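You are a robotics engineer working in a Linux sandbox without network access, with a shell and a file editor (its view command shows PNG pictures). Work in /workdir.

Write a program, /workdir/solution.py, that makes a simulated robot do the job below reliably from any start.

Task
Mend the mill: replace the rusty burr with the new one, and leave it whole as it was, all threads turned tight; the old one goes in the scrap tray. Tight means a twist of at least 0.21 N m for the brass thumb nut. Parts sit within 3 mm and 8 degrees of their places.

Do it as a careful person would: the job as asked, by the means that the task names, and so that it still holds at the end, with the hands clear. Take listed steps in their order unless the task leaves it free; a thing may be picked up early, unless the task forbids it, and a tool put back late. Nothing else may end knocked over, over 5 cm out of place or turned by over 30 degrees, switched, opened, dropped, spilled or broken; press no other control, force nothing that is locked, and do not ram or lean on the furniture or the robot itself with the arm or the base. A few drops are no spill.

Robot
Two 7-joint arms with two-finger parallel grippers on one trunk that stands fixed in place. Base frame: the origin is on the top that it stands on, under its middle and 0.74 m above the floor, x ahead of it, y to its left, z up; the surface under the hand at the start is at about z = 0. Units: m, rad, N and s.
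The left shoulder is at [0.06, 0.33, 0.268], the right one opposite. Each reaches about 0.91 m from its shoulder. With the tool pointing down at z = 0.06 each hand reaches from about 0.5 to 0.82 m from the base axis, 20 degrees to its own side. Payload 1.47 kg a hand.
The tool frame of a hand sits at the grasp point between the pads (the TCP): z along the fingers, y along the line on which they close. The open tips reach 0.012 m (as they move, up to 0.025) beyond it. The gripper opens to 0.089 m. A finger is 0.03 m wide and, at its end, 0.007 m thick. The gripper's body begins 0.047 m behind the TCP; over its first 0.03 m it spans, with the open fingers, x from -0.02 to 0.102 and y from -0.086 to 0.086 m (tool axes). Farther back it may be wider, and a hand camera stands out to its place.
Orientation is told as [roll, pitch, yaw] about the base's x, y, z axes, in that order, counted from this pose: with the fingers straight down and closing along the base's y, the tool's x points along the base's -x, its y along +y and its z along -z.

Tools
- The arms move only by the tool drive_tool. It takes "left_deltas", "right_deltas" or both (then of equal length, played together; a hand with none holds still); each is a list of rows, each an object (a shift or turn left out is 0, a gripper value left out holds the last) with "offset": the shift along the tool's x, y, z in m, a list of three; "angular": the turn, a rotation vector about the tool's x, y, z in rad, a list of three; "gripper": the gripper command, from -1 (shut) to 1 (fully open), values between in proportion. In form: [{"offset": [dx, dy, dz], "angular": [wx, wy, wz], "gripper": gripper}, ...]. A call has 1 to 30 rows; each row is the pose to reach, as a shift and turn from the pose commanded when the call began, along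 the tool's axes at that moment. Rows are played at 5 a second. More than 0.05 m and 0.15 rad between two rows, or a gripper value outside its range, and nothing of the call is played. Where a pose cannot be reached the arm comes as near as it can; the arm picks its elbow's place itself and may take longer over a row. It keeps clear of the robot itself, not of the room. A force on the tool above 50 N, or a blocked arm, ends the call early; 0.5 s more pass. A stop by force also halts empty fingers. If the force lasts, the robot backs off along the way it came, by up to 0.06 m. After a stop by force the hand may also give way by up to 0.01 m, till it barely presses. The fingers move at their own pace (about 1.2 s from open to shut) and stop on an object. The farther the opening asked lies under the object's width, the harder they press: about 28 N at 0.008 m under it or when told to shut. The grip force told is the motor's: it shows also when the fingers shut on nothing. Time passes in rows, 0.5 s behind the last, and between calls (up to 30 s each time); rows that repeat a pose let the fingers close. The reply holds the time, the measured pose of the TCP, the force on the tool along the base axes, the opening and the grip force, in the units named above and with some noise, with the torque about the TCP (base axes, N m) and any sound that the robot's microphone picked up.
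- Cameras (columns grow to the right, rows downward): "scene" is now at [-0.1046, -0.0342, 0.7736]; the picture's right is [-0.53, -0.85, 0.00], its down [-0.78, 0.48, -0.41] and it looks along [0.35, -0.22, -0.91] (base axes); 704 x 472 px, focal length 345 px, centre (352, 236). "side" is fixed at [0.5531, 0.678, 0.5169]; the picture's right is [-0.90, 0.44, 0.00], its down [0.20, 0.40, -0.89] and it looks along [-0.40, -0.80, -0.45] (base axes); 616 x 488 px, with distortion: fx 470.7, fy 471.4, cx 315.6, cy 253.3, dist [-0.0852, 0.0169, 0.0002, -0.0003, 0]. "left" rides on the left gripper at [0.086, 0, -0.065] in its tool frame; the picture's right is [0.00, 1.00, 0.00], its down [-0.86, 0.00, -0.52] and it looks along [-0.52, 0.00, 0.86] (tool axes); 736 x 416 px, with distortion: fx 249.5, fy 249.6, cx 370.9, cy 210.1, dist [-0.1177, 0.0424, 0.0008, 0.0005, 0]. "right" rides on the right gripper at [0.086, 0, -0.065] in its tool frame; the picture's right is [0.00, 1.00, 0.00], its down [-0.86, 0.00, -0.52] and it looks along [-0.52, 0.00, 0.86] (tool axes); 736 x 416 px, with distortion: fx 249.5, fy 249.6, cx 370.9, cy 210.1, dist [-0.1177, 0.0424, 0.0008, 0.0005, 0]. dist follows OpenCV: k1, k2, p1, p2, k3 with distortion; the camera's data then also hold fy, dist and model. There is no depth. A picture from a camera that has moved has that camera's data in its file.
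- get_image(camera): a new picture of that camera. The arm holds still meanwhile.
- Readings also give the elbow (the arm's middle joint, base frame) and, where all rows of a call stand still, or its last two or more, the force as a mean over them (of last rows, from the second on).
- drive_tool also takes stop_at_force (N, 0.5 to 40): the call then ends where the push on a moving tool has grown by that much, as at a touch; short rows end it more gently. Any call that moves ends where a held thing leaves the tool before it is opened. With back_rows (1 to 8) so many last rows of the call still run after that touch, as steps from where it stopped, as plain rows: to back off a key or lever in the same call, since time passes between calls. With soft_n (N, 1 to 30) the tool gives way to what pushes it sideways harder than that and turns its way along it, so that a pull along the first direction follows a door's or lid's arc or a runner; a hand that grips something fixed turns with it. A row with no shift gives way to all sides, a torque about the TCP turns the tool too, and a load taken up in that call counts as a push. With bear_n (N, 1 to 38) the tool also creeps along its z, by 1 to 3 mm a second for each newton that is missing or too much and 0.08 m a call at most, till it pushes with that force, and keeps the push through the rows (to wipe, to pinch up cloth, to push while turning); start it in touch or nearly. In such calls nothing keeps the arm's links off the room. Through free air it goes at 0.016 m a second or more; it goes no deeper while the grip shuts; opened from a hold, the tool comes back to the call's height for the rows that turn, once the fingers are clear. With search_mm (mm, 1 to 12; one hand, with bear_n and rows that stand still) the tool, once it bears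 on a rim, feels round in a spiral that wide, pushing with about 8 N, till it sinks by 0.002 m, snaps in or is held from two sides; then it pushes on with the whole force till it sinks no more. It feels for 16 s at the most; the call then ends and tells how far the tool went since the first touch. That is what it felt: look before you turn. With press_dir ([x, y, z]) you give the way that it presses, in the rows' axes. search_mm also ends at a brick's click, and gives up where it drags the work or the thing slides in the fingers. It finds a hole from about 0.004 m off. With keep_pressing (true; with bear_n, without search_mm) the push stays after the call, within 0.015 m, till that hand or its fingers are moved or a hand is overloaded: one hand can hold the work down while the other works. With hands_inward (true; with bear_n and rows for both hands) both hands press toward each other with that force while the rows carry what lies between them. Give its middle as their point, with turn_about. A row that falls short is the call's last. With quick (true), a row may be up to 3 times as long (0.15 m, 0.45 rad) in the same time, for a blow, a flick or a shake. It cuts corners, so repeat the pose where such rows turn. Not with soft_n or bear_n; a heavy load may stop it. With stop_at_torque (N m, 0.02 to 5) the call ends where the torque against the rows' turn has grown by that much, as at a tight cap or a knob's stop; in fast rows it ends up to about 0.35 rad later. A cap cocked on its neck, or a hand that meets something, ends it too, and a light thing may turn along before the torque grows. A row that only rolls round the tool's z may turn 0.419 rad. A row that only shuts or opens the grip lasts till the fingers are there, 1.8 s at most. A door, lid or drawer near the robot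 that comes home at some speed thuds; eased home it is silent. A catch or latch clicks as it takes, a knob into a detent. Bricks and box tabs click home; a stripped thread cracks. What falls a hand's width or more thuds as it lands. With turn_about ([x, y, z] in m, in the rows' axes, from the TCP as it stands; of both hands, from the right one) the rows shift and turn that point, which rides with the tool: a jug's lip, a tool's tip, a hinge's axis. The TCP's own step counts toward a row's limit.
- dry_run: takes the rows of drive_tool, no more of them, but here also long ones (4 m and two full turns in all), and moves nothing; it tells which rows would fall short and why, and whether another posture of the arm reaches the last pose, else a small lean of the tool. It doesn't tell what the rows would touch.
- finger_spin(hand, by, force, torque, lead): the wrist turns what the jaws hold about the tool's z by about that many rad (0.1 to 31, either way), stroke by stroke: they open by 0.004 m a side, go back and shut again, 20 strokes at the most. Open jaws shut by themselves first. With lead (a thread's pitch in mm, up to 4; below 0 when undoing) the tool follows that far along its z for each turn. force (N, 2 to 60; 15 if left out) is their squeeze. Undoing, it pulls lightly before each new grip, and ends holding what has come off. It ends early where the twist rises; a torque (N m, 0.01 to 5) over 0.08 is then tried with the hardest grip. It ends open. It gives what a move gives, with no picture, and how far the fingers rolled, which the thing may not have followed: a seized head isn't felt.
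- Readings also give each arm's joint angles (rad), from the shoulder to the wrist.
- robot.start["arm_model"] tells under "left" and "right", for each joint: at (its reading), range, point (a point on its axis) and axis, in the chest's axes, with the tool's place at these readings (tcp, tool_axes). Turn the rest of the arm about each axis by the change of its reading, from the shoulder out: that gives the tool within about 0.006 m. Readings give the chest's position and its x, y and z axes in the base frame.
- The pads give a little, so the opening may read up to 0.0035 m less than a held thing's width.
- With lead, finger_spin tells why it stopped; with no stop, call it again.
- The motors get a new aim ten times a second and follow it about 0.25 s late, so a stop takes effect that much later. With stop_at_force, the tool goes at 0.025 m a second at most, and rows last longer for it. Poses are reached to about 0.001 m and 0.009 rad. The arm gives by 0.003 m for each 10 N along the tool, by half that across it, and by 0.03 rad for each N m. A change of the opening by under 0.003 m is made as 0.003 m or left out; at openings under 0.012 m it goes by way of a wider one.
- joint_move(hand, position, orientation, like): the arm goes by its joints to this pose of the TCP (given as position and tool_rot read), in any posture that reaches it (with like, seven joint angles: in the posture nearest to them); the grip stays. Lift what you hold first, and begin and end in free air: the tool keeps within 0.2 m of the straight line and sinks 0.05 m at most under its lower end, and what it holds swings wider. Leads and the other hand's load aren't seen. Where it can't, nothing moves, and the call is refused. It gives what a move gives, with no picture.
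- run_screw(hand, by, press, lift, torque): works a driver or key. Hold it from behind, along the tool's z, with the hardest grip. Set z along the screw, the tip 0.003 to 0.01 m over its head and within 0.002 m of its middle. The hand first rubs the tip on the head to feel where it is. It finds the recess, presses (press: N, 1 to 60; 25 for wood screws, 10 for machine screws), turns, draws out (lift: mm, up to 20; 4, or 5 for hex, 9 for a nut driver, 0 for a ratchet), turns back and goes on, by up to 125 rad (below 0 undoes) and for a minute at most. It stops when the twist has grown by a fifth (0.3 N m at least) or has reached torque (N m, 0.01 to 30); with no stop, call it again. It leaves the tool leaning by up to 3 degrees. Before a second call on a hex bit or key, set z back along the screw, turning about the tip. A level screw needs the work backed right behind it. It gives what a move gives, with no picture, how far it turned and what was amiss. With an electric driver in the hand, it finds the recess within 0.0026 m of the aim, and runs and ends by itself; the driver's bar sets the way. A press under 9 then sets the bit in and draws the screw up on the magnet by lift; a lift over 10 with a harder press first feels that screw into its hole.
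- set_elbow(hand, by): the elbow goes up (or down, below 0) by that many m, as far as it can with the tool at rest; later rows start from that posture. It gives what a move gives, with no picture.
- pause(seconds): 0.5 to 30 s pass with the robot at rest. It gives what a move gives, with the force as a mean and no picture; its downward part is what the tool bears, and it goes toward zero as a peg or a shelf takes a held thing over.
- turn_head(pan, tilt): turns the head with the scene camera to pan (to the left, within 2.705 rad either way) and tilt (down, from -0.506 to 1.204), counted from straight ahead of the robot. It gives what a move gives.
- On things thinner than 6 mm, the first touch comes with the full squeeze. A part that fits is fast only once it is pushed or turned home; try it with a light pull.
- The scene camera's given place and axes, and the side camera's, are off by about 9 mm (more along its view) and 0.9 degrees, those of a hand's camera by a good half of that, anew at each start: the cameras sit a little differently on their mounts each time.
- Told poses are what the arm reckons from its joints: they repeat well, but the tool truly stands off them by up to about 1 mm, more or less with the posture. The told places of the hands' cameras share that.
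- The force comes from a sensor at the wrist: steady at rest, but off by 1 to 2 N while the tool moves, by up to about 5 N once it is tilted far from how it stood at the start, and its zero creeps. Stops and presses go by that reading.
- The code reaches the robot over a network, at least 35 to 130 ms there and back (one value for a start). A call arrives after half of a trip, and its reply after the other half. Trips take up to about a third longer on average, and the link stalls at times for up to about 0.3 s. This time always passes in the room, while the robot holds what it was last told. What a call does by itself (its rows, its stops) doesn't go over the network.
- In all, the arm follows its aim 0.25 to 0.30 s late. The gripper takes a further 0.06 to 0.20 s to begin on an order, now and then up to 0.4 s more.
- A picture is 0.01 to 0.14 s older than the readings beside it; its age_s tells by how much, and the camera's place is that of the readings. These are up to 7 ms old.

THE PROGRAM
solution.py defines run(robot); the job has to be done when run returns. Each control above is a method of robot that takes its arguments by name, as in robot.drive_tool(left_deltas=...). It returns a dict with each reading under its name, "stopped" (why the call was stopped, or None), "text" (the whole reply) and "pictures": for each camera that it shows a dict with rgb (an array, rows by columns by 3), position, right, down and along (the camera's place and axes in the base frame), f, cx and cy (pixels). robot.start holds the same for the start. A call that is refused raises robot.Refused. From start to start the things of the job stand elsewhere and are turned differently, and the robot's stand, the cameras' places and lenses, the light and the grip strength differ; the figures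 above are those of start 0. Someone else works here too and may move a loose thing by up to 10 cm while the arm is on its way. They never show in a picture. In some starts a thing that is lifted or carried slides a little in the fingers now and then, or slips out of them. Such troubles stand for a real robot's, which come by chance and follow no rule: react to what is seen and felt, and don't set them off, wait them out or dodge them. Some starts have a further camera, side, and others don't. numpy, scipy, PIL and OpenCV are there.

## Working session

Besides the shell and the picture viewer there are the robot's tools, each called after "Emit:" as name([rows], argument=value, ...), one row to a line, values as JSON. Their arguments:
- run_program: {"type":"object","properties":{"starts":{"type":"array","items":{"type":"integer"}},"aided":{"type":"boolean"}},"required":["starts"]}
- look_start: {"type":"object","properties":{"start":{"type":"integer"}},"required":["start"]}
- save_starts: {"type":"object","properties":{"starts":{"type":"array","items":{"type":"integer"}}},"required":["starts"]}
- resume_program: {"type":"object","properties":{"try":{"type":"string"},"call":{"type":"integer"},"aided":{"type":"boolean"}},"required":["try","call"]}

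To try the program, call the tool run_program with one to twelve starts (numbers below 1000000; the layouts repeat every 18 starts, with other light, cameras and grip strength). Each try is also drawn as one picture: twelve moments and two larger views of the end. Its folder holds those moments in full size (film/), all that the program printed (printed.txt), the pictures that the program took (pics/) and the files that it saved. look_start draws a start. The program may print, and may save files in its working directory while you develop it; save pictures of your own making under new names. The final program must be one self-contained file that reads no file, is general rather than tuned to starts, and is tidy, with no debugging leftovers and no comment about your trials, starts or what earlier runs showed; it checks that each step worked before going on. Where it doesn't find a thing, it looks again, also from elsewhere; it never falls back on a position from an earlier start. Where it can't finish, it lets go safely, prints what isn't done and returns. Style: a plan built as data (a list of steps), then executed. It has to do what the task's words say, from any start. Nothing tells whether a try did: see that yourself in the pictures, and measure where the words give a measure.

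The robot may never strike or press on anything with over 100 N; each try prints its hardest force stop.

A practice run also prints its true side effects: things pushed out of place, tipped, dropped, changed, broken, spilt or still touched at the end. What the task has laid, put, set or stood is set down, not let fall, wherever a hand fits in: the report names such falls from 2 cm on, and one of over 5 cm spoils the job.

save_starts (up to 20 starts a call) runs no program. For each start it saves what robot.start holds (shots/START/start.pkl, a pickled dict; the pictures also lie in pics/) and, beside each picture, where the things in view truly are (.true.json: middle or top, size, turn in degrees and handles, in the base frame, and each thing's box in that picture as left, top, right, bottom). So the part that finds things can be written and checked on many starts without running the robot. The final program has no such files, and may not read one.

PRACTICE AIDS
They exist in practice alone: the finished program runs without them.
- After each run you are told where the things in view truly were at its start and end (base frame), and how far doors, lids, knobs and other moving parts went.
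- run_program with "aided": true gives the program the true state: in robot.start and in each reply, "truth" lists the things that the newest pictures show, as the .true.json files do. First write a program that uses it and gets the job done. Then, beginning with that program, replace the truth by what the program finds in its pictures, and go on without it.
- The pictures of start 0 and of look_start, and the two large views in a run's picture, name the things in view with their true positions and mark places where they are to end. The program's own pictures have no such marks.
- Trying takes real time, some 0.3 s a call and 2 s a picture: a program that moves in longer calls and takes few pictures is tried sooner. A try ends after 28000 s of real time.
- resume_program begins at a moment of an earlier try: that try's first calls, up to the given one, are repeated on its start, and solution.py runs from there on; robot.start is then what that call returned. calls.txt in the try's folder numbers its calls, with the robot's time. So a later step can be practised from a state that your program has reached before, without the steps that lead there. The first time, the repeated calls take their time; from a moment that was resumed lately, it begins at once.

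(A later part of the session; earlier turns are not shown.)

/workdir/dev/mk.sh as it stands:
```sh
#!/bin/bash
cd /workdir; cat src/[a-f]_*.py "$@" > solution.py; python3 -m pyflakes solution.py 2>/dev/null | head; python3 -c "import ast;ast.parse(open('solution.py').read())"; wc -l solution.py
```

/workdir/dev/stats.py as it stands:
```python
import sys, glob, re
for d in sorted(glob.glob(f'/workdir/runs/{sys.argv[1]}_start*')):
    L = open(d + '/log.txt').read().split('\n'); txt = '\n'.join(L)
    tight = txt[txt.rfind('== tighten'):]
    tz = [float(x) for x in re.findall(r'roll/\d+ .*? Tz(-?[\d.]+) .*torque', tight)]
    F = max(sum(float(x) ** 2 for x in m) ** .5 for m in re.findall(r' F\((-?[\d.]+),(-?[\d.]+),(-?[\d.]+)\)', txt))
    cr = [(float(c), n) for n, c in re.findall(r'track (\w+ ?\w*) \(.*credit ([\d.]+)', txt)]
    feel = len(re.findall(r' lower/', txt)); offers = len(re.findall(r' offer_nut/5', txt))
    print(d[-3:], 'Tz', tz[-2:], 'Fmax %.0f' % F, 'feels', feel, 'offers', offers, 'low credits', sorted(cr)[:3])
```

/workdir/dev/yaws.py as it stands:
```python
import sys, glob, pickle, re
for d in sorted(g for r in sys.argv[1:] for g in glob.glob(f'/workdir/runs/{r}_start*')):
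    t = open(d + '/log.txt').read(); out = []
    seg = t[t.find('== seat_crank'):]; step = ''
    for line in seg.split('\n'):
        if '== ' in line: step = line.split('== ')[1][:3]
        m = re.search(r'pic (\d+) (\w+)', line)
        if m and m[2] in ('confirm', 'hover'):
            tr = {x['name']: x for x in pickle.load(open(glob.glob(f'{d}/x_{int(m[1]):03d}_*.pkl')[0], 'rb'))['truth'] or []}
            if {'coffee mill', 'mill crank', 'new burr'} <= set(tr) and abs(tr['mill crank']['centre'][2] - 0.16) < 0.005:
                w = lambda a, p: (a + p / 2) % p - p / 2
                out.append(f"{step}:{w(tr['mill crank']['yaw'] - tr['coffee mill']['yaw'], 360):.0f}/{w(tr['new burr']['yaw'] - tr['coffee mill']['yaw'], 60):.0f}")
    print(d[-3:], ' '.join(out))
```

Emit:
run_program(starts=[324,325,326,327,328,329,330,331,332,333,334,335], aided=true)

```text
start 324: the program ran to its end; ended at 504 s after 253 calls; force stops 0; side effects: none; picture: runs/047_start324/film.png
truly, at the start (base frame, m): coffee mill middle [0.198, -0.071, 0.083], turned -47.0 degrees; new burr middle [0.274, -0.233, 0.029], turned -103.0 degrees; mill crank middle [0.225, -0.099, 0.161], turned -47.0 degrees; brass thumb nut middle [0.198, -0.071, 0.162], turned -47.0 degrees; rusty burr middle [0.198, -0.071, 0.123], turned -47.0 degrees; scrap top [0.24, -0.49, 0.004], turned -90.0 degrees; leaflet middle [0.533, 0.096, 0.133], turned -97.0 degrees; scrap tray middle [0.24, -0.49, 0.013], turned -90.0 degrees
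truly, at the end (base frame, m): coffee mill middle [0.198, -0.072, 0.083], turned -47.0 degrees; new burr middle [0.197, -0.072, 0.123], turned -48.0 degrees; mill crank middle [0.223, -0.101, 0.161], turned -49.0 degrees; brass thumb nut middle [0.198, -0.072, 0.162], turned -50.0 degrees; rusty burr middle [0.24, -0.489, 0.033], turned -149.0 degrees; scrap top [0.24, -0.49, 0.004], turned -90.0 degrees
[279] setback: the crank is not where it was
[499] The thumb nut bears 0.37 N m.
[504] The mill is mended.
t=504 pics=39 cpu=43 mem=302

start 325: the program ran to its end; ended at 460 s after 237 calls; force stops 0; side effects: none; picture: runs/047_start325/film.png
truly, at the start (base frame, m): coffee mill middle [0.293, 0.072, 0.083], turned -88.0 degrees; new burr middle [0.421, -0.06, 0.029], turned 48.0 degrees; mill crank middle [0.294, 0.033, 0.161], turned -88.0 degrees; brass thumb nut middle [0.293, 0.072, 0.162], turned -88.0 degrees; rusty burr middle [0.293, 0.072, 0.123], turned -88.0 degrees; scrap top [0.34, -0.24, 0.004], turned -90.0 degrees; leaflet middle [0.525, 0.313, 0.133], turned -92.0 degrees; scrap tray middle [0.34, -0.24, 0.013], turned -90.0 degrees
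truly, at the end (base frame, m): coffee mill middle [0.292, 0.072, 0.083], turned -88.0 degrees; new burr middle [0.292, 0.071, 0.123], turned 93.0 degrees; mill crank middle [0.293, 0.033, 0.161], turned -89.0 degrees; brass thumb nut middle [0.292, 0.072, 0.162], turned -145.0 degrees; rusty burr middle [0.344, -0.241, 0.033], turned -117.0 degrees; scrap top [0.34, -0.24, 0.004], turned -90.0 degrees
[455] The thumb nut bears 0.36 N m.
[460] The mill is mended.
t=460 pics=34 cpu=31 mem=300

start 326: the program ran to its end; ended at 510 s after 256 calls; force stops 0; side effects: none; picture: runs/047_start326/film.png
truly, at the start (base frame, m): coffee mill middle [0.383, -0.267, 0.083], turned -77.0 degrees; new burr middle [0.249, -0.294, 0.029], turned 53.0 degrees; mill crank middle [0.392, -0.305, 0.161], turned -77.0 degrees; brass thumb nut middle [0.383, -0.267, 0.162], turned -77.0 degrees; rusty burr middle [0.383, -0.267, 0.123], turned -77.0 degrees; scrap top [0.34, -0.49, 0.004], turned -90.0 degrees; scrap tray middle [0.34, -0.49, 0.013], turned -90.0 degrees; leaflet middle [0.587, 0.058, 0.133], turned -103.0 degrees
truly, at the end (base frame, m): coffee mill middle [0.382, -0.267, 0.083], turned -79.0 degrees; new burr middle [0.382, -0.267, 0.123], turned -19.0 degrees; mill crank middle [0.39, -0.305, 0.161], turned -79.0 degrees; brass thumb nut middle [0.382, -0.267, 0.162], turned -131.0 degrees; rusty burr middle [0.341, -0.49, 0.033], turned -103.0 degrees; scrap top [0.34, -0.49, 0.004], turned -90.0 degrees; scrap tray middle [0.34, -0.49, 0.013], turned -90.0 degrees
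[505] The thumb nut bears 0.38 N m.
[510] The mill is mended.
t=510 pics=34 cpu=32 mem=300

start 327: the program ran to its end; ended at 468 s after 240 calls; force stops 0; side effects: none; picture: runs/047_start327/film.png
truly, at the start (base frame, m): coffee mill middle [0.188, 0.016, 0.083], turned -92.0 degrees; new burr middle [0.308, -0.008, 0.029], turned 117.0 degrees; mill crank middle [0.187, -0.023, 0.161], turned -92.0 degrees; brass thumb nut middle [0.188, 0.016, 0.162], turned -92.0 degrees; rusty burr middle [0.188, 0.016, 0.123], turned -92.0 degrees; scrap top [0.336, -0.176, 0.004], turned -146.0 degrees; scrap tray middle [0.336, -0.176, 0.013], turned -146.0 degrees
truly, at the end (base frame, m): coffee mill middle [0.188, 0.016, 0.083], turned -92.0 degrees; new burr middle [0.187, 0.016, 0.123], turned 148.0 degrees; mill crank middle [0.187, -0.023, 0.161], turned -91.0 degrees; brass thumb nut middle [0.188, 0.016, 0.162], turned -143.0 degrees; rusty burr middle [0.335, -0.176, 0.033], turned -128.0 degrees; scrap top [0.336, -0.176, 0.004], turned -146.0 degrees; leaflet middle [0.546, 0.463, 0.133], turned -88.0 degrees; scrap tray middle [0.336, -0.176, 0.013], turned -146.0 degrees
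[463] The thumb nut bears 0.34 N m.
[468] The mill is mended.
t=468 pics=34 cpu=32 mem=301

start 328: the program ran to its end; ended at 492 s after 248 calls; force stops 0; side effects: none; picture: runs/047_start328/film.png
truly, at the start (base frame, m): coffee mill middle [0.135, -0.149, 0.083], turned -41.0 degrees; new burr middle [0.364, -0.373, 0.029], turned 16.0 degrees; mill crank middle [0.165, -0.174, 0.161], turned -41.0 degrees; brass thumb nut middle [0.135, -0.149, 0.162], turned -41.0 degrees; rusty burr middle [0.135, -0.149, 0.123], turned -41.0 degrees; scrap top [0.309, -0.474, 0.004], turned 175.0 degrees; leaflet middle [0.531, 0.166, 0.133], turned -99.0 degrees; scrap tray middle [0.309, -0.474, 0.013], turned 175.0 degrees
truly, at the end (base frame, m): coffee mill middle [0.134, -0.149, 0.083], turned -40.0 degrees; new burr middle [0.135, -0.149, 0.123], turned 141.0 degrees; mill crank middle [0.164, -0.175, 0.161], turned -41.0 degrees; brass thumb nut middle [0.134, -0.149, 0.162], turned -92.0 degrees; rusty burr middle [0.31, -0.475, 0.033], turned -137.0 degrees; scrap top [0.309, -0.474, 0.004], turned 175.0 degrees
[486] The thumb nut bears 0.33 N m.
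[492] The mill is mended.
t=492 pics=34 cpu=32 mem=300

start 329: the program ran to its end; ended at 486 s after 249 calls; force stops 0; side effects: none; picture: runs/047_start329/film.png
truly, at the start (base frame, m): coffee mill middle [0.313, -0.21, 0.083], turned -142.0 degrees; new burr middle [0.257, -0.413, 0.029], turned 84.0 degrees; mill crank middle [0.283, -0.234, 0.161], turned -142.0 degrees; brass thumb nut middle [0.313, -0.21, 0.162], turned -142.0 degrees; rusty burr middle [0.313, -0.21, 0.123], turned -142.0 degrees; scrap top [0.29, -0.54, 0.004], turned -90.0 degrees; scrap tray middle [0.29, -0.54, 0.013], turned -90.0 degrees; leaflet middle [0.583, -0.025, 0.133], turned -83.0 degrees
truly, at the end (base frame, m): coffee mill middle [0.313, -0.21, 0.083], turned -142.0 degrees; new burr middle [0.313, -0.209, 0.123], turned 158.0 degrees; mill crank middle [0.283, -0.232, 0.161], turned -144.0 degrees; brass thumb nut middle [0.313, -0.21, 0.162], turned 164.0 degrees; rusty burr middle [0.29, -0.54, 0.033], turned 160.0 degrees; scrap top [0.29, -0.54, 0.004], turned -90.0 degrees; leaflet middle [0.583, -0.025, 0.133], turned -83.0 degrees
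[481] The thumb nut bears 0.33 N m.
[486] The mill is mended.
t=486 pics=34 cpu=31 mem=291

start 330: the program ran to its end; ended at 469 s after 249 calls; force stops 0; side effects: none; picture: runs/047_start330/film.png
truly, at the start (base frame, m): coffee mill middle [0.32, -0.196, 0.083], turned -103.0 degrees; new burr middle [0.4, -0.402, 0.029], turned -144.0 degrees; mill crank middle [0.311, -0.234, 0.161], turned -103.0 degrees; brass thumb nut middle [0.32, -0.196, 0.162], turned -103.0 degrees; rusty burr middle [0.32, -0.196, 0.123], turned -103.0 degrees; scrap top [0.263, -0.446, 0.004], turned 125.0 degrees; leaflet middle [0.598, 0.012, 0.133], turned -85.0 degrees; scrap tray middle [0.263, -0.446, 0.013], turned 125.0 degrees
truly, at the end (base frame, m): coffee mill middle [0.319, -0.195, 0.083], turned -101.0 degrees; new burr middle [0.319, -0.195, 0.123], turned -101.0 degrees; mill crank middle [0.31, -0.232, 0.161], turned -103.0 degrees; brass thumb nut middle [0.319, -0.195, 0.162], turned -165.0 degrees; rusty burr middle [0.267, -0.447, 0.033], turned -165.0 degrees; scrap top [0.263, -0.446, 0.004], turned 125.0 degrees; leaflet middle [0.598, 0.012, 0.133], turned -85.0 degrees
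[464] The thumb nut bears 0.41 N m.
[469] The mill is mended.
t=469 pics=34 cpu=30 mem=295

start 331: the program ran to its end; ended at 488 s after 235 calls; force stops 0; side effects: none; picture: runs/047_start331/film.png
truly, at the start (base frame, m): coffee mill middle [0.309, -0.104, 0.083], turned -75.0 degrees; new burr middle [0.368, -0.341, 0.029], turned 75.0 degrees; mill crank middle [0.318, -0.141, 0.161], turned -75.0 degrees; brass thumb nut middle [0.309, -0.104, 0.162], turned -75.0 degrees; rusty burr middle [0.309, -0.104, 0.123], turned -75.0 degrees; scrap top [0.34, -0.49, 0.004], turned -90.0 degrees; scrap tray middle [0.34, -0.49, 0.013], turned -90.0 degrees
truly, at the end (base frame, m): coffee mill middle [0.308, -0.104, 0.083], turned -75.0 degrees; new burr middle [0.309, -0.104, 0.123], turned 105.0 degrees; mill crank middle [0.317, -0.141, 0.161], turned -77.0 degrees; brass thumb nut middle [0.308, -0.104, 0.162], turned -132.0 degrees; rusty burr middle [0.339, -0.489, 0.033], turned -142.0 degrees; scrap top [0.34, -0.49, 0.004], turned -90.0 degrees
[482] The thumb nut bears 0.40 N m.
[488] The mill is mended.
t=488 pics=34 cpu=32 mem=297

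start 332: the program ran to its end; ended at 618 s after 318 calls; force stops 0; side effects: none; picture: runs/047_start332/film.png
truly, at the start (base frame, m): coffee mill middle [0.118, -0.13, 0.083], turned -100.0 degrees; new burr middle [0.25, -0.256, 0.029], turned 115.0 degrees; mill crank middle [0.111, -0.168, 0.161], turned -100.0 degrees; brass thumb nut middle [0.118, -0.13, 0.162], turned -100.0 degrees; rusty burr middle [0.118, -0.13, 0.123], turned -100.0 degrees; scrap top [0.24, -0.39, 0.004], turned -90.0 degrees; scrap tray middle [0.24, -0.39, 0.013], turned -90.0 degrees
truly, at the end (base frame, m): coffee mill middle [0.117, -0.129, 0.083], turned -99.0 degrees; new burr middle [0.117, -0.129, 0.123], turned 21.0 degrees; mill crank middle [0.109, -0.167, 0.161], turned -101.0 degrees; brass thumb nut middle [0.117, -0.129, 0.162], turned -97.0 degrees; rusty burr middle [0.242, -0.391, 0.033], turned -175.0 degrees; scrap top [0.24, -0.39, 0.004], turned -90.0 degrees
[244] setback: the part slipped in the fingers
[297] setback: the part slipped in the fingers
[367] setback: the part slipped in the fingers
[612] The thumb nut bears 0.36 N m.
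[618] The mill is mended.
t=618 pics=57 cpu=81 mem=300

start 333: the program ran to its end; ended at 507 s after 251 calls; force stops 0; side effects: none; picture: runs/047_start333/film.png
truly, at the start (base frame, m): coffee mill middle [0.219, -0.236, 0.083], turned -61.0 degrees; new burr middle [0.184, -0.436, 0.029], turned 61.0 degrees; mill crank middle [0.238, -0.27, 0.161], turned -61.0 degrees; brass thumb nut middle [0.219, -0.236, 0.162], turned -61.0 degrees; rusty burr middle [0.219, -0.236, 0.123], turned -61.0 degrees; scrap top [0.33, -0.442, 0.004], turned 84.0 degrees; leaflet middle [0.487, 0.097, 0.133], turned -78.0 degrees; scrap tray middle [0.33, -0.442, 0.013], turned 84.0 degrees
truly, at the end (base frame, m): coffee mill middle [0.218, -0.236, 0.083], turned -61.0 degrees; new burr middle [0.218, -0.235, 0.123], turned 118.0 degrees; mill crank middle [0.235, -0.27, 0.161], turned -65.0 degrees; brass thumb nut middle [0.218, -0.236, 0.162], turned -59.0 degrees; rusty burr middle [0.333, -0.442, 0.033], turned -112.0 degrees; scrap top [0.33, -0.442, 0.004], turned 84.0 degrees; leaflet middle [0.487, 0.097, 0.133], turned -78.0 degrees
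[501] The thumb nut bears 0.37 N m.
[507] The mill is mended.
t=507 pics=38 cpu=33 mem=290

start 334: the program ran to its end; ended at 480 s after 236 calls; force stops 0; side effects: none; picture: runs/047_start334/film.png
truly, at the start (base frame, m): coffee mill middle [0.22, -0.151, 0.083], turned -85.0 degrees; new burr middle [0.297, -0.397, 0.029], turned -163.0 degrees; mill crank middle [0.224, -0.19, 0.161], turned -85.0 degrees; brass thumb nut middle [0.22, -0.151, 0.162], turned -85.0 degrees; rusty burr middle [0.22, -0.151, 0.123], turned -85.0 degrees; scrap top [0.396, -0.268, 0.004], turned 124.0 degrees; scrap tray middle [0.396, -0.268, 0.013], turned 124.0 degrees; leaflet middle [0.618, 0.123, 0.133], turned -110.0 degrees
truly, at the end (base frame, m): coffee mill middle [0.22, -0.151, 0.083], turned -85.0 degrees; new burr middle [0.22, -0.151, 0.123], turned -85.0 degrees; mill crank middle [0.223, -0.19, 0.161], turned -87.0 degrees; brass thumb nut middle [0.22, -0.151, 0.162], turned -147.0 degrees; rusty burr middle [0.395, -0.268, 0.033], turned -125.0 degrees; scrap top [0.396, -0.268, 0.004], turned 124.0 degrees; scrap tray middle [0.396, -0.268, 0.013], turned 124.0 degrees
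[474] The thumb nut bears 0.34 N m.
[480] The mill is mended.
t=480 pics=34 cpu=32 mem=302

start 335: the program ran to its end; ended at 496 s after 253 calls; force stops 0; side effects: none; picture: runs/047_start335/film.png
truly, at the start (base frame, m): coffee mill middle [0.217, 0.079, 0.083], turned -68.0 degrees; new burr middle [0.141, -0.188, 0.029], turned -163.0 degrees; mill crank middle [0.232, 0.043, 0.161], turned -68.0 degrees; brass thumb nut middle [0.217, 0.079, 0.162], turned -68.0 degrees; rusty burr middle [0.217, 0.079, 0.123], turned -68.0 degrees; scrap top [0.352, -0.096, 0.004], turned 99.0 degrees; scrap tray middle [0.352, -0.096, 0.013], turned 99.0 degrees; leaflet middle [0.565, 0.382, 0.133], turned -104.0 degrees
truly, at the end (base frame, m): coffee mill middle [0.217, 0.079, 0.083], turned -68.0 degrees; new burr middle [0.217, 0.08, 0.123], turned -128.0 degrees; mill crank middle [0.231, 0.044, 0.161], turned -70.0 degrees; brass thumb nut middle [0.217, 0.079, 0.162], turned -73.0 degrees; rusty burr middle [0.353, -0.097, 0.033], turned -96.0 degrees; scrap top [0.352, -0.096, 0.004], turned 99.0 degrees; scrap tray middle [0.352, -0.096, 0.013], turned 99.0 degrees
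[247] setback: the part slipped in the fingers
[491] The thumb nut bears 0.35 N m.
[496] The mill is mended.
t=496 pics=40 cpu=39 mem=302
```

```bash
cd /workdir && export OMP_NUM_THREADS=1; python3 dev/yaws.py 047 2>&1 | tail -14; python3 dev/stats.py 047 2>&1 | tail -16; dev/mk.sh; cp solution.py dev/final_048.py; grep -n 'pickle\|open(\|truth' solution.py
```

```text
324 sea:0/0 sta:0/0 sta:0/0 sta:0/0 tig:0/0 tig:0/0 ins:-2/-1 ins:-2/-1
325 sea:1/1 sta:1/1 sta:1/1 sta:1/1 tig:1/1 tig:1/1 ins:-1/1 ins:-1/1
326 sea:1/1 sta:1/1 sta:1/1 sta:1/1 tig:1/1 tig:1/1 ins:0/0 ins:0/0
327 sea:1/1 sta:1/1 sta:1/1 sta:1/1 tig:0/0 tig:0/0 ins:1/0 ins:1/0
328 sea:1/1 sta:1/1 sta:1/1 sta:1/1 tig:1/1 tig:1/1 ins:-1/1 ins:-1/1
329 sea:0/0 sta:0/0 sta:0/0 sta:0/0 tig:0/0 tig:0/0 ins:-2/0 ins:-2/0
330 sea:1/1 sta:1/1 sta:1/1 sta:1/1 tig:0/0 tig:0/0 ins:-2/0 ins:-2/0
331 sea:0/0 sta:0/0 sta:0/0 sta:0/0 tig:0/0 tig:0/0 ins:-2/0 ins:-2/0
332 sea:1/1 sta:1/1 sta:1/1 sta:1/1 tig:0/0 tig:0/0 ins:-2/0 ins:-2/0
333 sea:0/0 sta:0/0 sta:0/0 sta:0/0 tig:0/0 tig:0/0 ins:-4/-1 ins:-4/-1
334 sea:0/1 sta:0/1 sta:0/1 sta:0/1 tig:1/1 tig:1/1 ins:-2/0 ins:-2/0
335 sea:0/0 sta:0/0 sta:0/0 sta:0/0 tig:0/0 tig:0/0 ins:-2/0 ins:-2/0
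324 Tz [-0.04] Fmax 8 feels 0 offers 1 low credits [(0.03, 'crank'), (0.33, 'rusty burr'), (0.42, 'rusty burr')]
325 Tz [-0.09] Fmax 8 feels 1 offers 1 low credits [(0.29, 'rusty burr'), (0.3, 'rusty burr'), (0.36, 'crank')]
326 Tz [-0.13] Fmax 8 feels 0 offers 1 low credits [(0.2, 'rusty burr'), (0.29, 'rusty burr'), (0.45, 'rusty burr')]
327 Tz [0.02] Fmax 8 feels 0 offers 1 low credits [(0.36, 'rusty burr'), (0.44, 'crank'), (0.45, 'crank')]
328 Tz [0.02] Fmax 8 feels 2 offers 1 low credits [(0.33, 'rusty burr'), (0.44, 'new burr'), (0.45, 'rusty burr')]
329 Tz [-0.06] Fmax 7 feels 1 offers 1 low credits [(0.35, 'rusty burr'), (0.4, 'rusty burr'), (0.45, 'rusty burr')]
330 Tz [0.0] Fmax 8 feels 1 offers 1 low credits [(0.27, 'rusty burr'), (0.33, 'rusty burr'), (0.4, 'crank')]
331 Tz [-0.11] Fmax 8 feels 1 offers 1 low credits [(0.17, 'rusty burr'), (0.35, 'rusty burr'), (0.42, 'rusty burr')]
332 Tz [-0.07] Fmax 7 feels 1 offers 1 low credits [(0.23, 'rusty burr'), (0.34, 'rusty burr'), (0.37, 'rusty burr')]
333 Tz [-0.1] Fmax 8 feels 1 offers 1 low credits [(0.41, 'rusty burr'), (0.43, 'crank'), (0.44, 'crank')]
334 Tz [-0.16] Fmax 7 feels 1 offers 1 low credits [(0.23, 'rusty burr'), (0.24, 'rusty burr'), (0.34, 'crank')]
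335 Tz [-0.15] Fmax 8 feels 1 offers 1 low credits [(0.19, 'rusty burr'), (0.29, 'rusty burr'), (0.36, 'crank')]
1675 solution.py
```

```bash
cd /workdir && for s in 326 331 335 334; do grep 'track rusty' runs/047_start$s/log.txt | cut -c1-120; echo; done; grep -v 'pic ' runs/047_start332/log.txt | grep -E '!!|==|recogn' | cut -c1-150
```

```text
[230]     track rusty burr (383,-268,95) y-74 t0 err(-0.3,-0.9,0.5,3.2,0.0) credit 0.29 0.1s
[234]     track rusty burr (383,-268,95) y-60 t0 err(-0.4,-0.8,0.4,16.8,0.0) credit 0.20 0.1s
[245]     track rusty burr (337,-489,63) y-106 t1 err(-2.5,0.3,-0.5,-2.3,0.6) credit 0.47 0.2s
[245]     track rusty burr (338,-490,63) y-107 t0 err(-2.4,0.3,-0.6,-2.8,0.1) credit 0.45 0.1s
[253]     track rusty burr (340,-490,4) y-103 t0 err(-1.2,0.0,-0.5,0.2,0.0) credit 0.45 0.2s

[225]     track rusty burr (308,-103,96) y-76 t0 err(-0.1,1.1,1.6,-1.4,0.0) credit 0.42 0.1s
[229]     track rusty burr (308,-103,95) y-81 t0 err(0.0,1.2,1.0,-6.3,0.0) credit 0.35 0.1s
[242]     track rusty burr (337,-489,62) y-137 t1 err(-1.2,0.3,-0.0,-1.1,1.1) credit 0.51 0.1s
[242]     track rusty burr (344,-492,68) y-140 t0 err(5.1,-3.3,6.0,-3.6,0.4) credit 0.17 0.0s
[250]     track rusty burr (338,-488,4) y-144 t0 err(-0.8,1.3,-0.5,-2.2,0.0) credit 0.50 0.2s

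[205]     track rusty burr (217,79,93) y-74 t0 err(-0.0,-0.5,-1.1,-5.7,0.0) credit 0.29 0.1s
[210]     track rusty burr (217,80,94) y-83 t0 err(0.2,-0.3,-0.7,-14.8,0.0) credit 0.19 0.1s
[220]     track rusty burr (351,-97,63) y-96 t1 err(-0.6,-0.2,-0.0,-0.4,0.8) credit 0.43 0.2s
[220]     track rusty burr (352,-97,63) y-96 t0 err(-0.5,-0.1,-0.2,-0.5,0.4) credit 0.42 0.1s
[228]     track rusty burr (352,-97,4) y-98 t0 err(-0.6,0.4,-0.5,-2.3,0.0) credit 0.46 0.2s

[225]     track rusty burr (220,-151,95) y-81 t0 err(0.2,0.5,0.4,4.0,0.0) credit 0.24 0.1s
[229]     track rusty burr (220,-151,95) y-95 t0 err(0.1,0.7,0.4,-10.0,0.0) credit 0.23 0.1s
[240]     track rusty burr (394,-270,63) y-124 t1 err(-0.5,-0.8,-1.0,0.6,0.5) credit 0.44 0.2s
[240]     track rusty burr (395,-270,62) y-125 t0 err(-0.4,-0.9,-1.1,0.1,0.2) credit 0.44 0.1s
[248]     track rusty burr (395,-268,4) y-141 t0 err(-0.2,-0.4,-0.5,-15.7,0.0) credit 0.43 0.2s

[0] == park_left_arm
[5] == survey
[38]     recognise scrap tray (240,-390,0) y90 t0 err(0.0,0.3,-0.5,0.2,0.0) credit 0.72 0.5s
[38]     recognise new burr (250,-256,0) y-5 t0 err(-0.4,0.3,-0.4,-0.2,0.0) credit 0.60 4.7s
[38] == lay_aside thumb nut
[172] == lay_aside crank
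[198] == scrap rusty burr
[228] == seat_burr new burr
[244] !! setback: the part slipped in the fingers
[252]     recognise new burr (221,-45,20) y-34 t101 err(0.8,-0.0,0.4,20.5,0.4) credit 0.53 4.0s
[268]     recognise new burr (221,-45,20) y-32 t101 err(0.7,0.2,1.2,22.6,-0.4) credit 0.46 4.5s
[297] !! setback: the part slipped in the fingers
[308]     recognise new burr (316,162,21) y47 t101 err(-3.4,7.9,1.2,-14.6,0.4) credit 0.30 3.7s
[308]     recognise new burr (290,202,21) y32 t101 err(0.9,1.0,1.2,-29.8,0.4) credit 0.42 3.7s
[308]     recognise new burr (136,-135,135) y-8 t95 err(-168.2,-338.9,118.8,-9.6,-6.2) credit 0.15 9.3s
[336]     recognise new burr (290,202,19) y25 t101 err(0.2,0.8,-0.3,23.0,-0.0) credit 0.45 5.0s
[367] !! setback: the part slipped in the fingers
[381]     recognise new burr (191,131,-0) y12 t0 err(0.3,0.0,-0.9,2.3,0.2) credit 0.65 3.8s
[418] == seat_crank
[454] == start_nut
[493] == tighten
[612] !! The thumb nut bears 0.36 N m.
[614] == inspect
[615] == withdraw
[618] !! The mill is mended.
```

Emit:
run_program(starts=[336,337,338,339,340,341,342,343,344,345,346,347])

```text
start 336: the program ran to its end; ended at 508 s after 267 calls; force stops 0; side effects: none; picture: runs/048_start336/film.png
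truly, at the start (base frame, m): coffee mill middle [0.251, 0.067, 0.083], turned -48.0 degrees; new burr middle [0.387, 0.093, 0.029], turned -99.0 degrees; mill crank middle [0.277, 0.038, 0.161], turned -48.0 degrees; brass thumb nut middle [0.251, 0.067, 0.162], turned -48.0 degrees; rusty burr middle [0.251, 0.067, 0.123], turned -48.0 degrees; scrap top [0.34, -0.14, 0.004], turned -90.0 degrees; leaflet middle [0.493, 0.463, 0.133], turned -97.0 degrees; scrap tray middle [0.34, -0.14, 0.013], turned -90.0 degrees
truly, at the end (base frame, m): coffee mill middle [0.251, 0.067, 0.083], turned -49.0 degrees; new burr middle [0.251, 0.068, 0.123], turned -49.0 degrees; mill crank middle [0.275, 0.038, 0.161], turned -51.0 degrees; brass thumb nut middle [0.251, 0.067, 0.162], turned -120.0 degrees; rusty burr middle [0.341, -0.14, 0.033], turned -79.0 degrees; scrap top [0.34, -0.14, 0.004], turned -90.0 degrees; leaflet middle [0.493, 0.463, 0.133], turned -97.0 degrees; scrap tray middle [0.34, -0.14, 0.013], turned -90.0 degrees
The thumb nut bears 0.33 N m.
The mill is mended.

start 337: the program ran to its end; ended at 555 s after 287 calls; force stops 0; side effects: none; picture: runs/048_start337/film.png
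truly, at the start (base frame, m): coffee mill middle [0.214, -0.029, 0.083], turned -98.0 degrees; new burr middle [0.171, -0.249, 0.029], turned -81.0 degrees; mill crank middle [0.208, -0.067, 0.161], turned -98.0 degrees; brass thumb nut middle [0.214, -0.029, 0.162], turned -98.0 degrees; rusty burr middle [0.214, -0.029, 0.123], turned -98.0 degrees; scrap top [0.24, -0.49, 0.004], turned -90.0 degrees; leaflet middle [0.479, 0.213, 0.133], turned -90.0 degrees; scrap tray middle [0.24, -0.49, 0.013], turned -90.0 degrees
truly, at the end (base frame, m): coffee mill middle [0.214, -0.029, 0.083], turned -98.0 degrees; new burr middle [0.214, -0.029, 0.123], turned -98.0 degrees; mill crank middle [0.208, -0.067, 0.161], turned -100.0 degrees; brass thumb nut middle [0.214, -0.029, 0.162], turned -165.0 degrees; rusty burr middle [0.241, -0.489, 0.033], turned 161.0 degrees; scrap top [0.24, -0.49, 0.004], turned -90.0 degrees
setback: the new burr is not where it was
The thumb nut bears 0.34 N m.
The mill is mended.

start 338: the program ran to its end; ended at 543 s after 273 calls; force stops 0; side effects: none; picture: runs/048_start338/film.png
truly, at the start (base frame, m): coffee mill middle [0.213, -0.078, 0.083], turned -72.0 degrees; new burr middle [0.086, -0.193, 0.029], turned 90.0 degrees; mill crank middle [0.225, -0.115, 0.161], turned -72.0 degrees; brass thumb nut middle [0.213, -0.078, 0.162], turned -72.0 degrees; rusty burr middle [0.213, -0.078, 0.123], turned -72.0 degrees; scrap top [0.262, -0.276, 0.004], turned 92.0 degrees; scrap tray middle [0.262, -0.276, 0.013], turned 92.0 degrees; leaflet middle [0.487, 0.189, 0.133], turned -102.0 degrees
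truly, at the end (base frame, m): coffee mill middle [0.214, -0.079, 0.083], turned -72.0 degrees; new burr middle [0.214, -0.078, 0.123], turned 48.0 degrees; mill crank middle [0.224, -0.115, 0.161], turned -74.0 degrees; brass thumb nut middle [0.214, -0.079, 0.162], turned -139.0 degrees; rusty burr middle [0.264, -0.278, 0.033], turned -120.0 degrees; scrap top [0.262, -0.276, 0.004], turned 92.0 degrees; scrap tray middle [0.262, -0.276, 0.013], turned 92.0 degrees
The thumb nut bears 0.35 N m.
The mill is mended.

start 339: the program ran to its end; ended at 527 s after 276 calls; force stops 0; side effects: none; picture: runs/048_start339/film.png
truly, at the start (base frame, m): coffee mill middle [0.229, 0.06, 0.083], turned -105.0 degrees; new burr middle [0.394, 0.186, 0.029], turned -110.0 degrees; mill crank middle [0.219, 0.023, 0.161], turned -105.0 degrees; brass thumb nut middle [0.229, 0.06, 0.162], turned -105.0 degrees; rusty burr middle [0.229, 0.06, 0.123], turned -105.0 degrees; scrap top [0.29, -0.19, 0.004], turned -90.0 degrees; scrap tray middle [0.29, -0.19, 0.013], turned -90.0 degrees
truly, at the end (base frame, m): coffee mill middle [0.229, 0.06, 0.083], turned -105.0 degrees; new burr middle [0.229, 0.06, 0.123], turned -105.0 degrees; mill crank middle [0.218, 0.023, 0.161], turned -107.0 degrees; brass thumb nut middle [0.229, 0.06, 0.162], turned 148.0 degrees; rusty burr middle [0.291, -0.189, 0.033], turned -126.0 degrees; scrap top [0.29, -0.19, 0.004], turned -90.0 degrees; leaflet middle [0.46, 0.543, 0.133], turned -107.0 degrees
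setback: the part slipped in the fingers
The thumb nut bears 0.34 N m.
The mill is mended.

start 340: the program ran to its end; ended at 1145 s after 520 calls; force stops 0; side effects: none; picture: runs/048_start340/film.png
truly, at the start (base frame, m): coffee mill middle [0.375, -0.208, 0.083], turned -93.0 degrees; new burr middle [0.329, -0.336, 0.029], turned -113.0 degrees; mill crank middle [0.373, -0.246, 0.161], turned -93.0 degrees; brass thumb nut middle [0.375, -0.208, 0.162], turned -93.0 degrees; rusty burr middle [0.375, -0.208, 0.123], turned -93.0 degrees; scrap top [0.29, -0.44, 0.004], turned -90.0 degrees; scrap tray middle [0.29, -0.44, 0.013], turned -90.0 degrees; leaflet middle [0.477, 0.242, 0.133], turned -95.0 degrees
truly, at the end (base frame, m): coffee mill middle [0.375, -0.207, 0.083], turned -93.0 degrees; new burr middle [0.375, -0.207, 0.123], turned 27.0 degrees; mill crank middle [0.372, -0.245, 0.161], turned -95.0 degrees; brass thumb nut middle [0.375, -0.207, 0.162], turned -29.0 degrees; rusty burr middle [0.292, -0.441, 0.033], turned -146.0 degrees; scrap top [0.29, -0.445, 0.004], turned -87.0 degrees
setback: the part slipped in the fingers
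setback: the part slipped in the fingers
setback: the fingers did not get hold of the crank
setback: the part slipped in the fingers
The thumb nut bears 0.34 N m.
The mill is mended.

start 341: the program ran to its end; ended at 481 s after 234 calls; force stops 0; side effects: none; picture: runs/048_start341/film.png
truly, at the start (base frame, m): coffee mill middle [0.22, 0.079, 0.083], turned -45.0 degrees; new burr middle [0.413, 0.054, 0.029], turned -11.0 degrees; mill crank middle [0.248, 0.052, 0.161], turned -45.0 degrees; brass thumb nut middle [0.22, 0.079, 0.162], turned -45.0 degrees; rusty burr middle [0.22, 0.079, 0.123], turned -45.0 degrees; scrap top [0.34, -0.14, 0.004], turned -90.0 degrees; scrap tray middle [0.34, -0.14, 0.013], turned -90.0 degrees
truly, at the end (base frame, m): coffee mill middle [0.22, 0.079, 0.083], turned -45.0 degrees; new burr middle [0.22, 0.08, 0.123], turned 15.0 degrees; mill crank middle [0.248, 0.054, 0.161], turned -43.0 degrees; brass thumb nut middle [0.22, 0.079, 0.162], turned -102.0 degrees; rusty burr middle [0.342, -0.14, 0.033], turned -79.0 degrees; scrap top [0.34, -0.14, 0.004], turned -90.0 degrees; leaflet middle [0.507, 0.467, 0.133], turned -107.0 degrees; scrap tray middle [0.34, -0.14, 0.013], turned -90.0 degrees
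The thumb nut bears 0.37 N m.
The mill is mended.

start 342: the program ran to its end; ended at 490 s after 250 calls; force stops 0; side effects: none; picture: runs/048_start342/film.png
truly, at the start (base frame, m): coffee mill middle [0.198, -0.071, 0.083], turned -47.0 degrees; new burr middle [0.274, -0.233, 0.029], turned -103.0 degrees; mill crank middle [0.225, -0.099, 0.161], turned -47.0 degrees; brass thumb nut middle [0.198, -0.071, 0.162], turned -47.0 degrees; rusty burr middle [0.198, -0.071, 0.123], turned -47.0 degrees; scrap top [0.24, -0.49, 0.004], turned -90.0 degrees; leaflet middle [0.533, 0.096, 0.133], turned -97.0 degrees; scrap tray middle [0.24, -0.49, 0.013], turned -90.0 degrees
truly, at the end (base frame, m): coffee mill middle [0.197, -0.07, 0.083], turned -48.0 degrees; new burr middle [0.197, -0.07, 0.123], turned -48.0 degrees; mill crank middle [0.221, -0.099, 0.161], turned -50.0 degrees; brass thumb nut middle [0.197, -0.07, 0.162], turned -100.0 degrees; rusty burr middle [0.242, -0.49, 0.033], turned -154.0 degrees; scrap top [0.24, -0.49, 0.004], turned -90.0 degrees
The thumb nut bears 0.33 N m.
The mill is mended.

start 343: the program ran to its end; ended at 451 s after 231 calls; force stops 0; side effects: none; picture: runs/048_start343/film.png
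truly, at the start (base frame, m): coffee mill middle [0.293, 0.072, 0.083], turned -88.0 degrees; new burr middle [0.421, -0.06, 0.029], turned 48.0 degrees; mill crank middle [0.294, 0.033, 0.161], turned -88.0 degrees; brass thumb nut middle [0.293, 0.072, 0.162], turned -88.0 degrees; rusty burr middle [0.293, 0.072, 0.123], turned -88.0 degrees; scrap top [0.34, -0.24, 0.004], turned -90.0 degrees; leaflet middle [0.525, 0.313, 0.133], turned -92.0 degrees; scrap tray middle [0.34, -0.24, 0.013], turned -90.0 degrees
truly, at the end (base frame, m): coffee mill middle [0.293, 0.071, 0.083], turned -88.0 degrees; new burr middle [0.293, 0.072, 0.123], turned 92.0 degrees; mill crank middle [0.293, 0.034, 0.161], turned -90.0 degrees; brass thumb nut middle [0.293, 0.071, 0.162], turned -142.0 degrees; rusty burr middle [0.342, -0.241, 0.033], turned -117.0 degrees; scrap top [0.34, -0.24, 0.004], turned -90.0 degrees
The thumb nut bears 0.36 N m.
The mill is mended.

start 344: the program ran to its end; ended at 520 s after 273 calls; force stops 0; side effects: none; picture: runs/048_start344/film.png
truly, at the start (base frame, m): coffee mill middle [0.383, -0.267, 0.083], turned -77.0 degrees; new burr middle [0.249, -0.294, 0.029], turned 53.0 degrees; mill crank middle [0.392, -0.305, 0.161], turned -77.0 degrees; brass thumb nut middle [0.383, -0.267, 0.162], turned -77.0 degrees; rusty burr middle [0.383, -0.267, 0.123], turned -77.0 degrees; scrap top [0.34, -0.49, 0.004], turned -90.0 degrees; scrap tray middle [0.34, -0.49, 0.013], turned -90.0 degrees; leaflet middle [0.587, 0.058, 0.133], turned -103.0 degrees
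truly, at the end (base frame, m): coffee mill middle [0.383, -0.267, 0.083], turned -76.0 degrees; new burr middle [0.383, -0.267, 0.123], turned -17.0 degrees; mill crank middle [0.393, -0.304, 0.161], turned -76.0 degrees; brass thumb nut middle [0.383, -0.267, 0.162], turned -9.0 degrees; rusty burr middle [0.341, -0.489, 0.033], turned -97.0 degrees; scrap top [0.34, -0.49, 0.004], turned -90.0 degrees; scrap tray middle [0.34, -0.49, 0.013], turned -90.0 degrees
setback: the fingers did not get hold of the thumb nut
The thumb nut bears 0.33 N m.
The mill is mended.

start 345: the program ran to its end; ended at 495 s after 244 calls; force stops 0; side effects: none; picture: runs/048_start345/film.png
truly, at the start (base frame, m): coffee mill middle [0.188, 0.016, 0.083], turned -92.0 degrees; new burr middle [0.308, -0.008, 0.029], turned 117.0 degrees; mill crank middle [0.187, -0.023, 0.161], turned -92.0 degrees; brass thumb nut middle [0.188, 0.016, 0.162], turned -92.0 degrees; rusty burr middle [0.188, 0.016, 0.123], turned -92.0 degrees; scrap top [0.336, -0.176, 0.004], turned -146.0 degrees; scrap tray middle [0.336, -0.176, 0.013], turned -146.0 degrees
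truly, at the end (base frame, m): coffee mill middle [0.188, 0.016, 0.083], turned -92.0 degrees; new burr middle [0.188, 0.016, 0.123], turned 149.0 degrees; mill crank middle [0.188, -0.022, 0.161], turned -89.0 degrees; brass thumb nut middle [0.188, 0.016, 0.162], turned -158.0 degrees; rusty burr middle [0.338, -0.174, 0.033], turned -128.0 degrees; scrap top [0.336, -0.176, 0.004], turned -146.0 degrees; leaflet middle [0.546, 0.463, 0.133], turned -88.0 degrees; scrap tray middle [0.336, -0.176, 0.013], turned -146.0 degrees
setback: the part slipped in the fingers
The thumb nut bears 0.36 N m.
The mill is mended.

start 346: the program ran to its end; ended at 470 s after 238 calls; force stops 0; side effects: none; picture: runs/048_start346/film.png
truly, at the start (base frame, m): coffee mill middle [0.135, -0.149, 0.083], turned -41.0 degrees; new burr middle [0.364, -0.373, 0.029], turned 16.0 degrees; mill crank middle [0.165, -0.174, 0.161], turned -41.0 degrees; brass thumb nut middle [0.135, -0.149, 0.162], turned -41.0 degrees; rusty burr middle [0.135, -0.149, 0.123], turned -41.0 degrees; scrap top [0.309, -0.474, 0.004], turned 175.0 degrees; scrap tray middle [0.309, -0.474, 0.013], turned 175.0 degrees; leaflet middle [0.531, 0.166, 0.133], turned -99.0 degrees
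truly, at the end (base frame, m): coffee mill middle [0.135, -0.149, 0.083], turned -41.0 degrees; new burr middle [0.135, -0.149, 0.123], turned 79.0 degrees; mill crank middle [0.163, -0.175, 0.161], turned -43.0 degrees; brass thumb nut middle [0.135, -0.149, 0.162], turned -81.0 degrees; rusty burr middle [0.309, -0.474, 0.033], turned -142.0 degrees; scrap top [0.309, -0.474, 0.004], turned 175.0 degrees
The thumb nut bears 0.38 N m.
The mill is mended.

start 347: the program ran to its end; ended at 470 s after 244 calls; force stops 0; side effects: none; picture: runs/048_start347/film.png
truly, at the start (base frame, m): coffee mill middle [0.313, -0.21, 0.083], turned -142.0 degrees; new burr middle [0.257, -0.413, 0.029], turned 84.0 degrees; mill crank middle [0.283, -0.234, 0.161], turned -142.0 degrees; brass thumb nut middle [0.313, -0.21, 0.162], turned -142.0 degrees; rusty burr middle [0.313, -0.21, 0.123], turned -142.0 degrees; scrap top [0.29, -0.54, 0.004], turned -90.0 degrees; leaflet middle [0.583, -0.025, 0.133], turned -83.0 degrees; scrap tray middle [0.29, -0.54, 0.013], turned -90.0 degrees
truly, at the end (base frame, m): coffee mill middle [0.313, -0.21, 0.083], turned -142.0 degrees; new burr middle [0.314, -0.21, 0.123], turned 159.0 degrees; mill crank middle [0.283, -0.233, 0.161], turned -143.0 degrees; brass thumb nut middle [0.313, -0.21, 0.162], turned 164.0 degrees; rusty burr middle [0.291, -0.539, 0.033], turned 160.0 degrees; scrap top [0.29, -0.54, 0.004], turned -90.0 degrees; leaflet middle [0.583, -0.025, 0.133], turned -83.0 degrees
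The thumb nut bears 0.31 N m.
The mill is mended.
```

View /workdir/runs/048_start340/film.png

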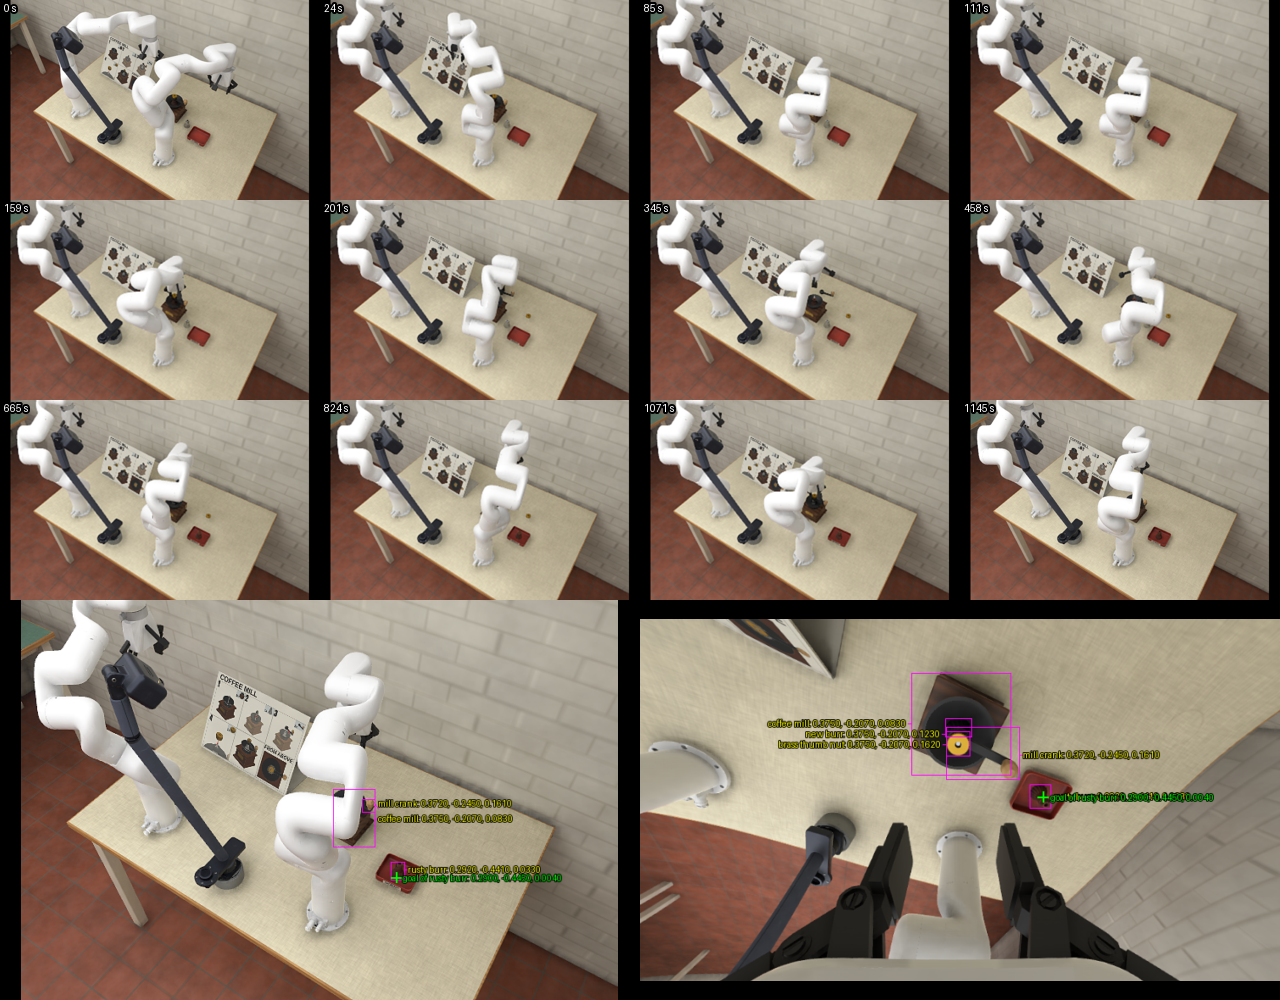

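```bash
cd /workdir; head -3 runs/048_start340/calls.txt | cut -c1-250; ls runs/048_start340/pics | wc -l; grep -c . runs/048_start340/calls.txt
```

```text
1 4.9 s drive_tool
2 5.7 s drive_tool
3 10.7 s drive_tool
232
520
```

```bash
cd /workdir && dev/mk.sh dev/hooks.py
```

```text
1728 solution.py
```

Emit:
run_program(starts=[340,344,339,337], aided=true)

```text
start 340: the program ran to its end; ended at 572 s after 294 calls; force stops 0; side effects: none; picture: runs/049_start340/film.png
truly, at the start (base frame, m): coffee mill middle [0.375, -0.208, 0.083], turned -93.0 degrees; new burr middle [0.329, -0.336, 0.029], turned -113.0 degrees; mill crank middle [0.373, -0.246, 0.161], turned -93.0 degrees; brass thumb nut middle [0.375, -0.208, 0.162], turned -93.0 degrees; rusty burr middle [0.375, -0.208, 0.123], turned -93.0 degrees; scrap top [0.29, -0.44, 0.004], turned -90.0 degrees; scrap tray middle [0.29, -0.44, 0.013], turned -90.0 degrees; leaflet middle [0.477, 0.242, 0.133], turned -95.0 degrees
truly, at the end (base frame, m): coffee mill middle [0.375, -0.207, 0.083], turned -92.0 degrees; new burr middle [0.375, -0.207, 0.123], turned 28.0 degrees; mill crank middle [0.373, -0.245, 0.161], turned -94.0 degrees; brass thumb nut middle [0.375, -0.207, 0.162], turned 41.0 degrees; rusty burr middle [0.291, -0.439, 0.033], turned -132.0 degrees; scrap top [0.29, -0.44, 0.004], turned -90.0 degrees; scrap tray middle [0.29, -0.44, 0.013], turned -90.0 degrees
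[176] setback: the part slipped in the fingers
[567] The thumb nut bears 0.34 N m.
[572] The mill is mended.
t=572 pics=47 cpu=49 mem=305

start 344: the program ran to its end; ended at 681 s after 351 calls; force stops 0; side effects: none; picture: runs/049_start344/film.png
truly, at the start (base frame, m): coffee mill middle [0.383, -0.267, 0.083], turned -77.0 degrees; new burr middle [0.249, -0.294, 0.029], turned 53.0 degrees; mill crank middle [0.392, -0.305, 0.161], turned -77.0 degrees; brass thumb nut middle [0.383, -0.267, 0.162], turned -77.0 degrees; rusty burr middle [0.383, -0.267, 0.123], turned -77.0 degrees; scrap top [0.34, -0.49, 0.004], turned -90.0 degrees; scrap tray middle [0.34, -0.49, 0.013], turned -90.0 degrees; leaflet middle [0.587, 0.058, 0.133], turned -103.0 degrees
truly, at the end (base frame, m): coffee mill middle [0.383, -0.268, 0.083], turned -76.0 degrees; new burr middle [0.382, -0.267, 0.123], turned -15.0 degrees; mill crank middle [0.394, -0.304, 0.161], turned -73.0 degrees; brass thumb nut middle [0.383, -0.268, 0.162], turned 80.0 degrees; rusty burr middle [0.341, -0.489, 0.033], turned -97.0 degrees; scrap top [0.34, -0.49, 0.004], turned -90.0 degrees; scrap tray middle [0.34, -0.49, 0.013], turned -90.0 degrees
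[338] setback: the part slipped in the fingers
[396] setback: the part slipped in the fingers
[676] The thumb nut bears 0.36 N m.
[681] The mill is mended.
t=681 pics=63 cpu=57 mem=300

start 339: the program ran to its end; ended at 481 s after 246 calls; force stops 0; side effects: none; picture: runs/049_start339/film.png
truly, at the start (base frame, m): coffee mill middle [0.229, 0.06, 0.083], turned -105.0 degrees; new burr middle [0.394, 0.186, 0.029], turned -110.0 degrees; mill crank middle [0.219, 0.023, 0.161], turned -105.0 degrees; brass thumb nut middle [0.229, 0.06, 0.162], turned -105.0 degrees; rusty burr middle [0.229, 0.06, 0.123], turned -105.0 degrees; scrap top [0.29, -0.19, 0.004], turned -90.0 degrees; scrap tray middle [0.29, -0.19, 0.013], turned -90.0 degrees
truly, at the end (base frame, m): coffee mill middle [0.23, 0.06, 0.083], turned -106.0 degrees; new burr middle [0.23, 0.06, 0.123], turned -105.0 degrees; mill crank middle [0.219, 0.023, 0.161], turned -107.0 degrees; brass thumb nut middle [0.23, 0.06, 0.162], turned -124.0 degrees; rusty burr middle [0.292, -0.19, 0.033], turned -126.0 degrees; scrap top [0.29, -0.19, 0.004], turned -90.0 degrees; leaflet middle [0.46, 0.543, 0.133], turned -107.0 degrees
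[476] The thumb nut bears 0.34 N m.
[481] The mill is mended.
t=481 pics=34 cpu=30 mem=306

start 337: the program ran to its end; ended at 513 s after 261 calls; force stops 0; side effects: none; picture: runs/049_start337/film.png
truly, at the start (base frame, m): coffee mill middle [0.214, -0.029, 0.083], turned -98.0 degrees; new burr middle [0.171, -0.249, 0.029], turned -81.0 degrees; mill crank middle [0.208, -0.067, 0.161], turned -98.0 degrees; brass thumb nut middle [0.214, -0.029, 0.162], turned -98.0 degrees; rusty burr middle [0.214, -0.029, 0.123], turned -98.0 degrees; scrap top [0.24, -0.49, 0.004], turned -90.0 degrees; leaflet middle [0.479, 0.213, 0.133], turned -90.0 degrees; scrap tray middle [0.24, -0.49, 0.013], turned -90.0 degrees
truly, at the end (base frame, m): coffee mill middle [0.214, -0.029, 0.083], turned -98.0 degrees; new burr middle [0.213, -0.028, 0.123], turned -38.0 degrees; mill crank middle [0.209, -0.067, 0.161], turned -97.0 degrees; brass thumb nut middle [0.214, -0.029, 0.162], turned -153.0 degrees; rusty burr middle [0.241, -0.489, 0.033], turned 161.0 degrees; scrap top [0.24, -0.49, 0.004], turned -90.0 degrees
[508] The thumb nut bears 0.34 N m.
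[513] The mill is mended.
t=513 pics=38 cpu=30 mem=303
```

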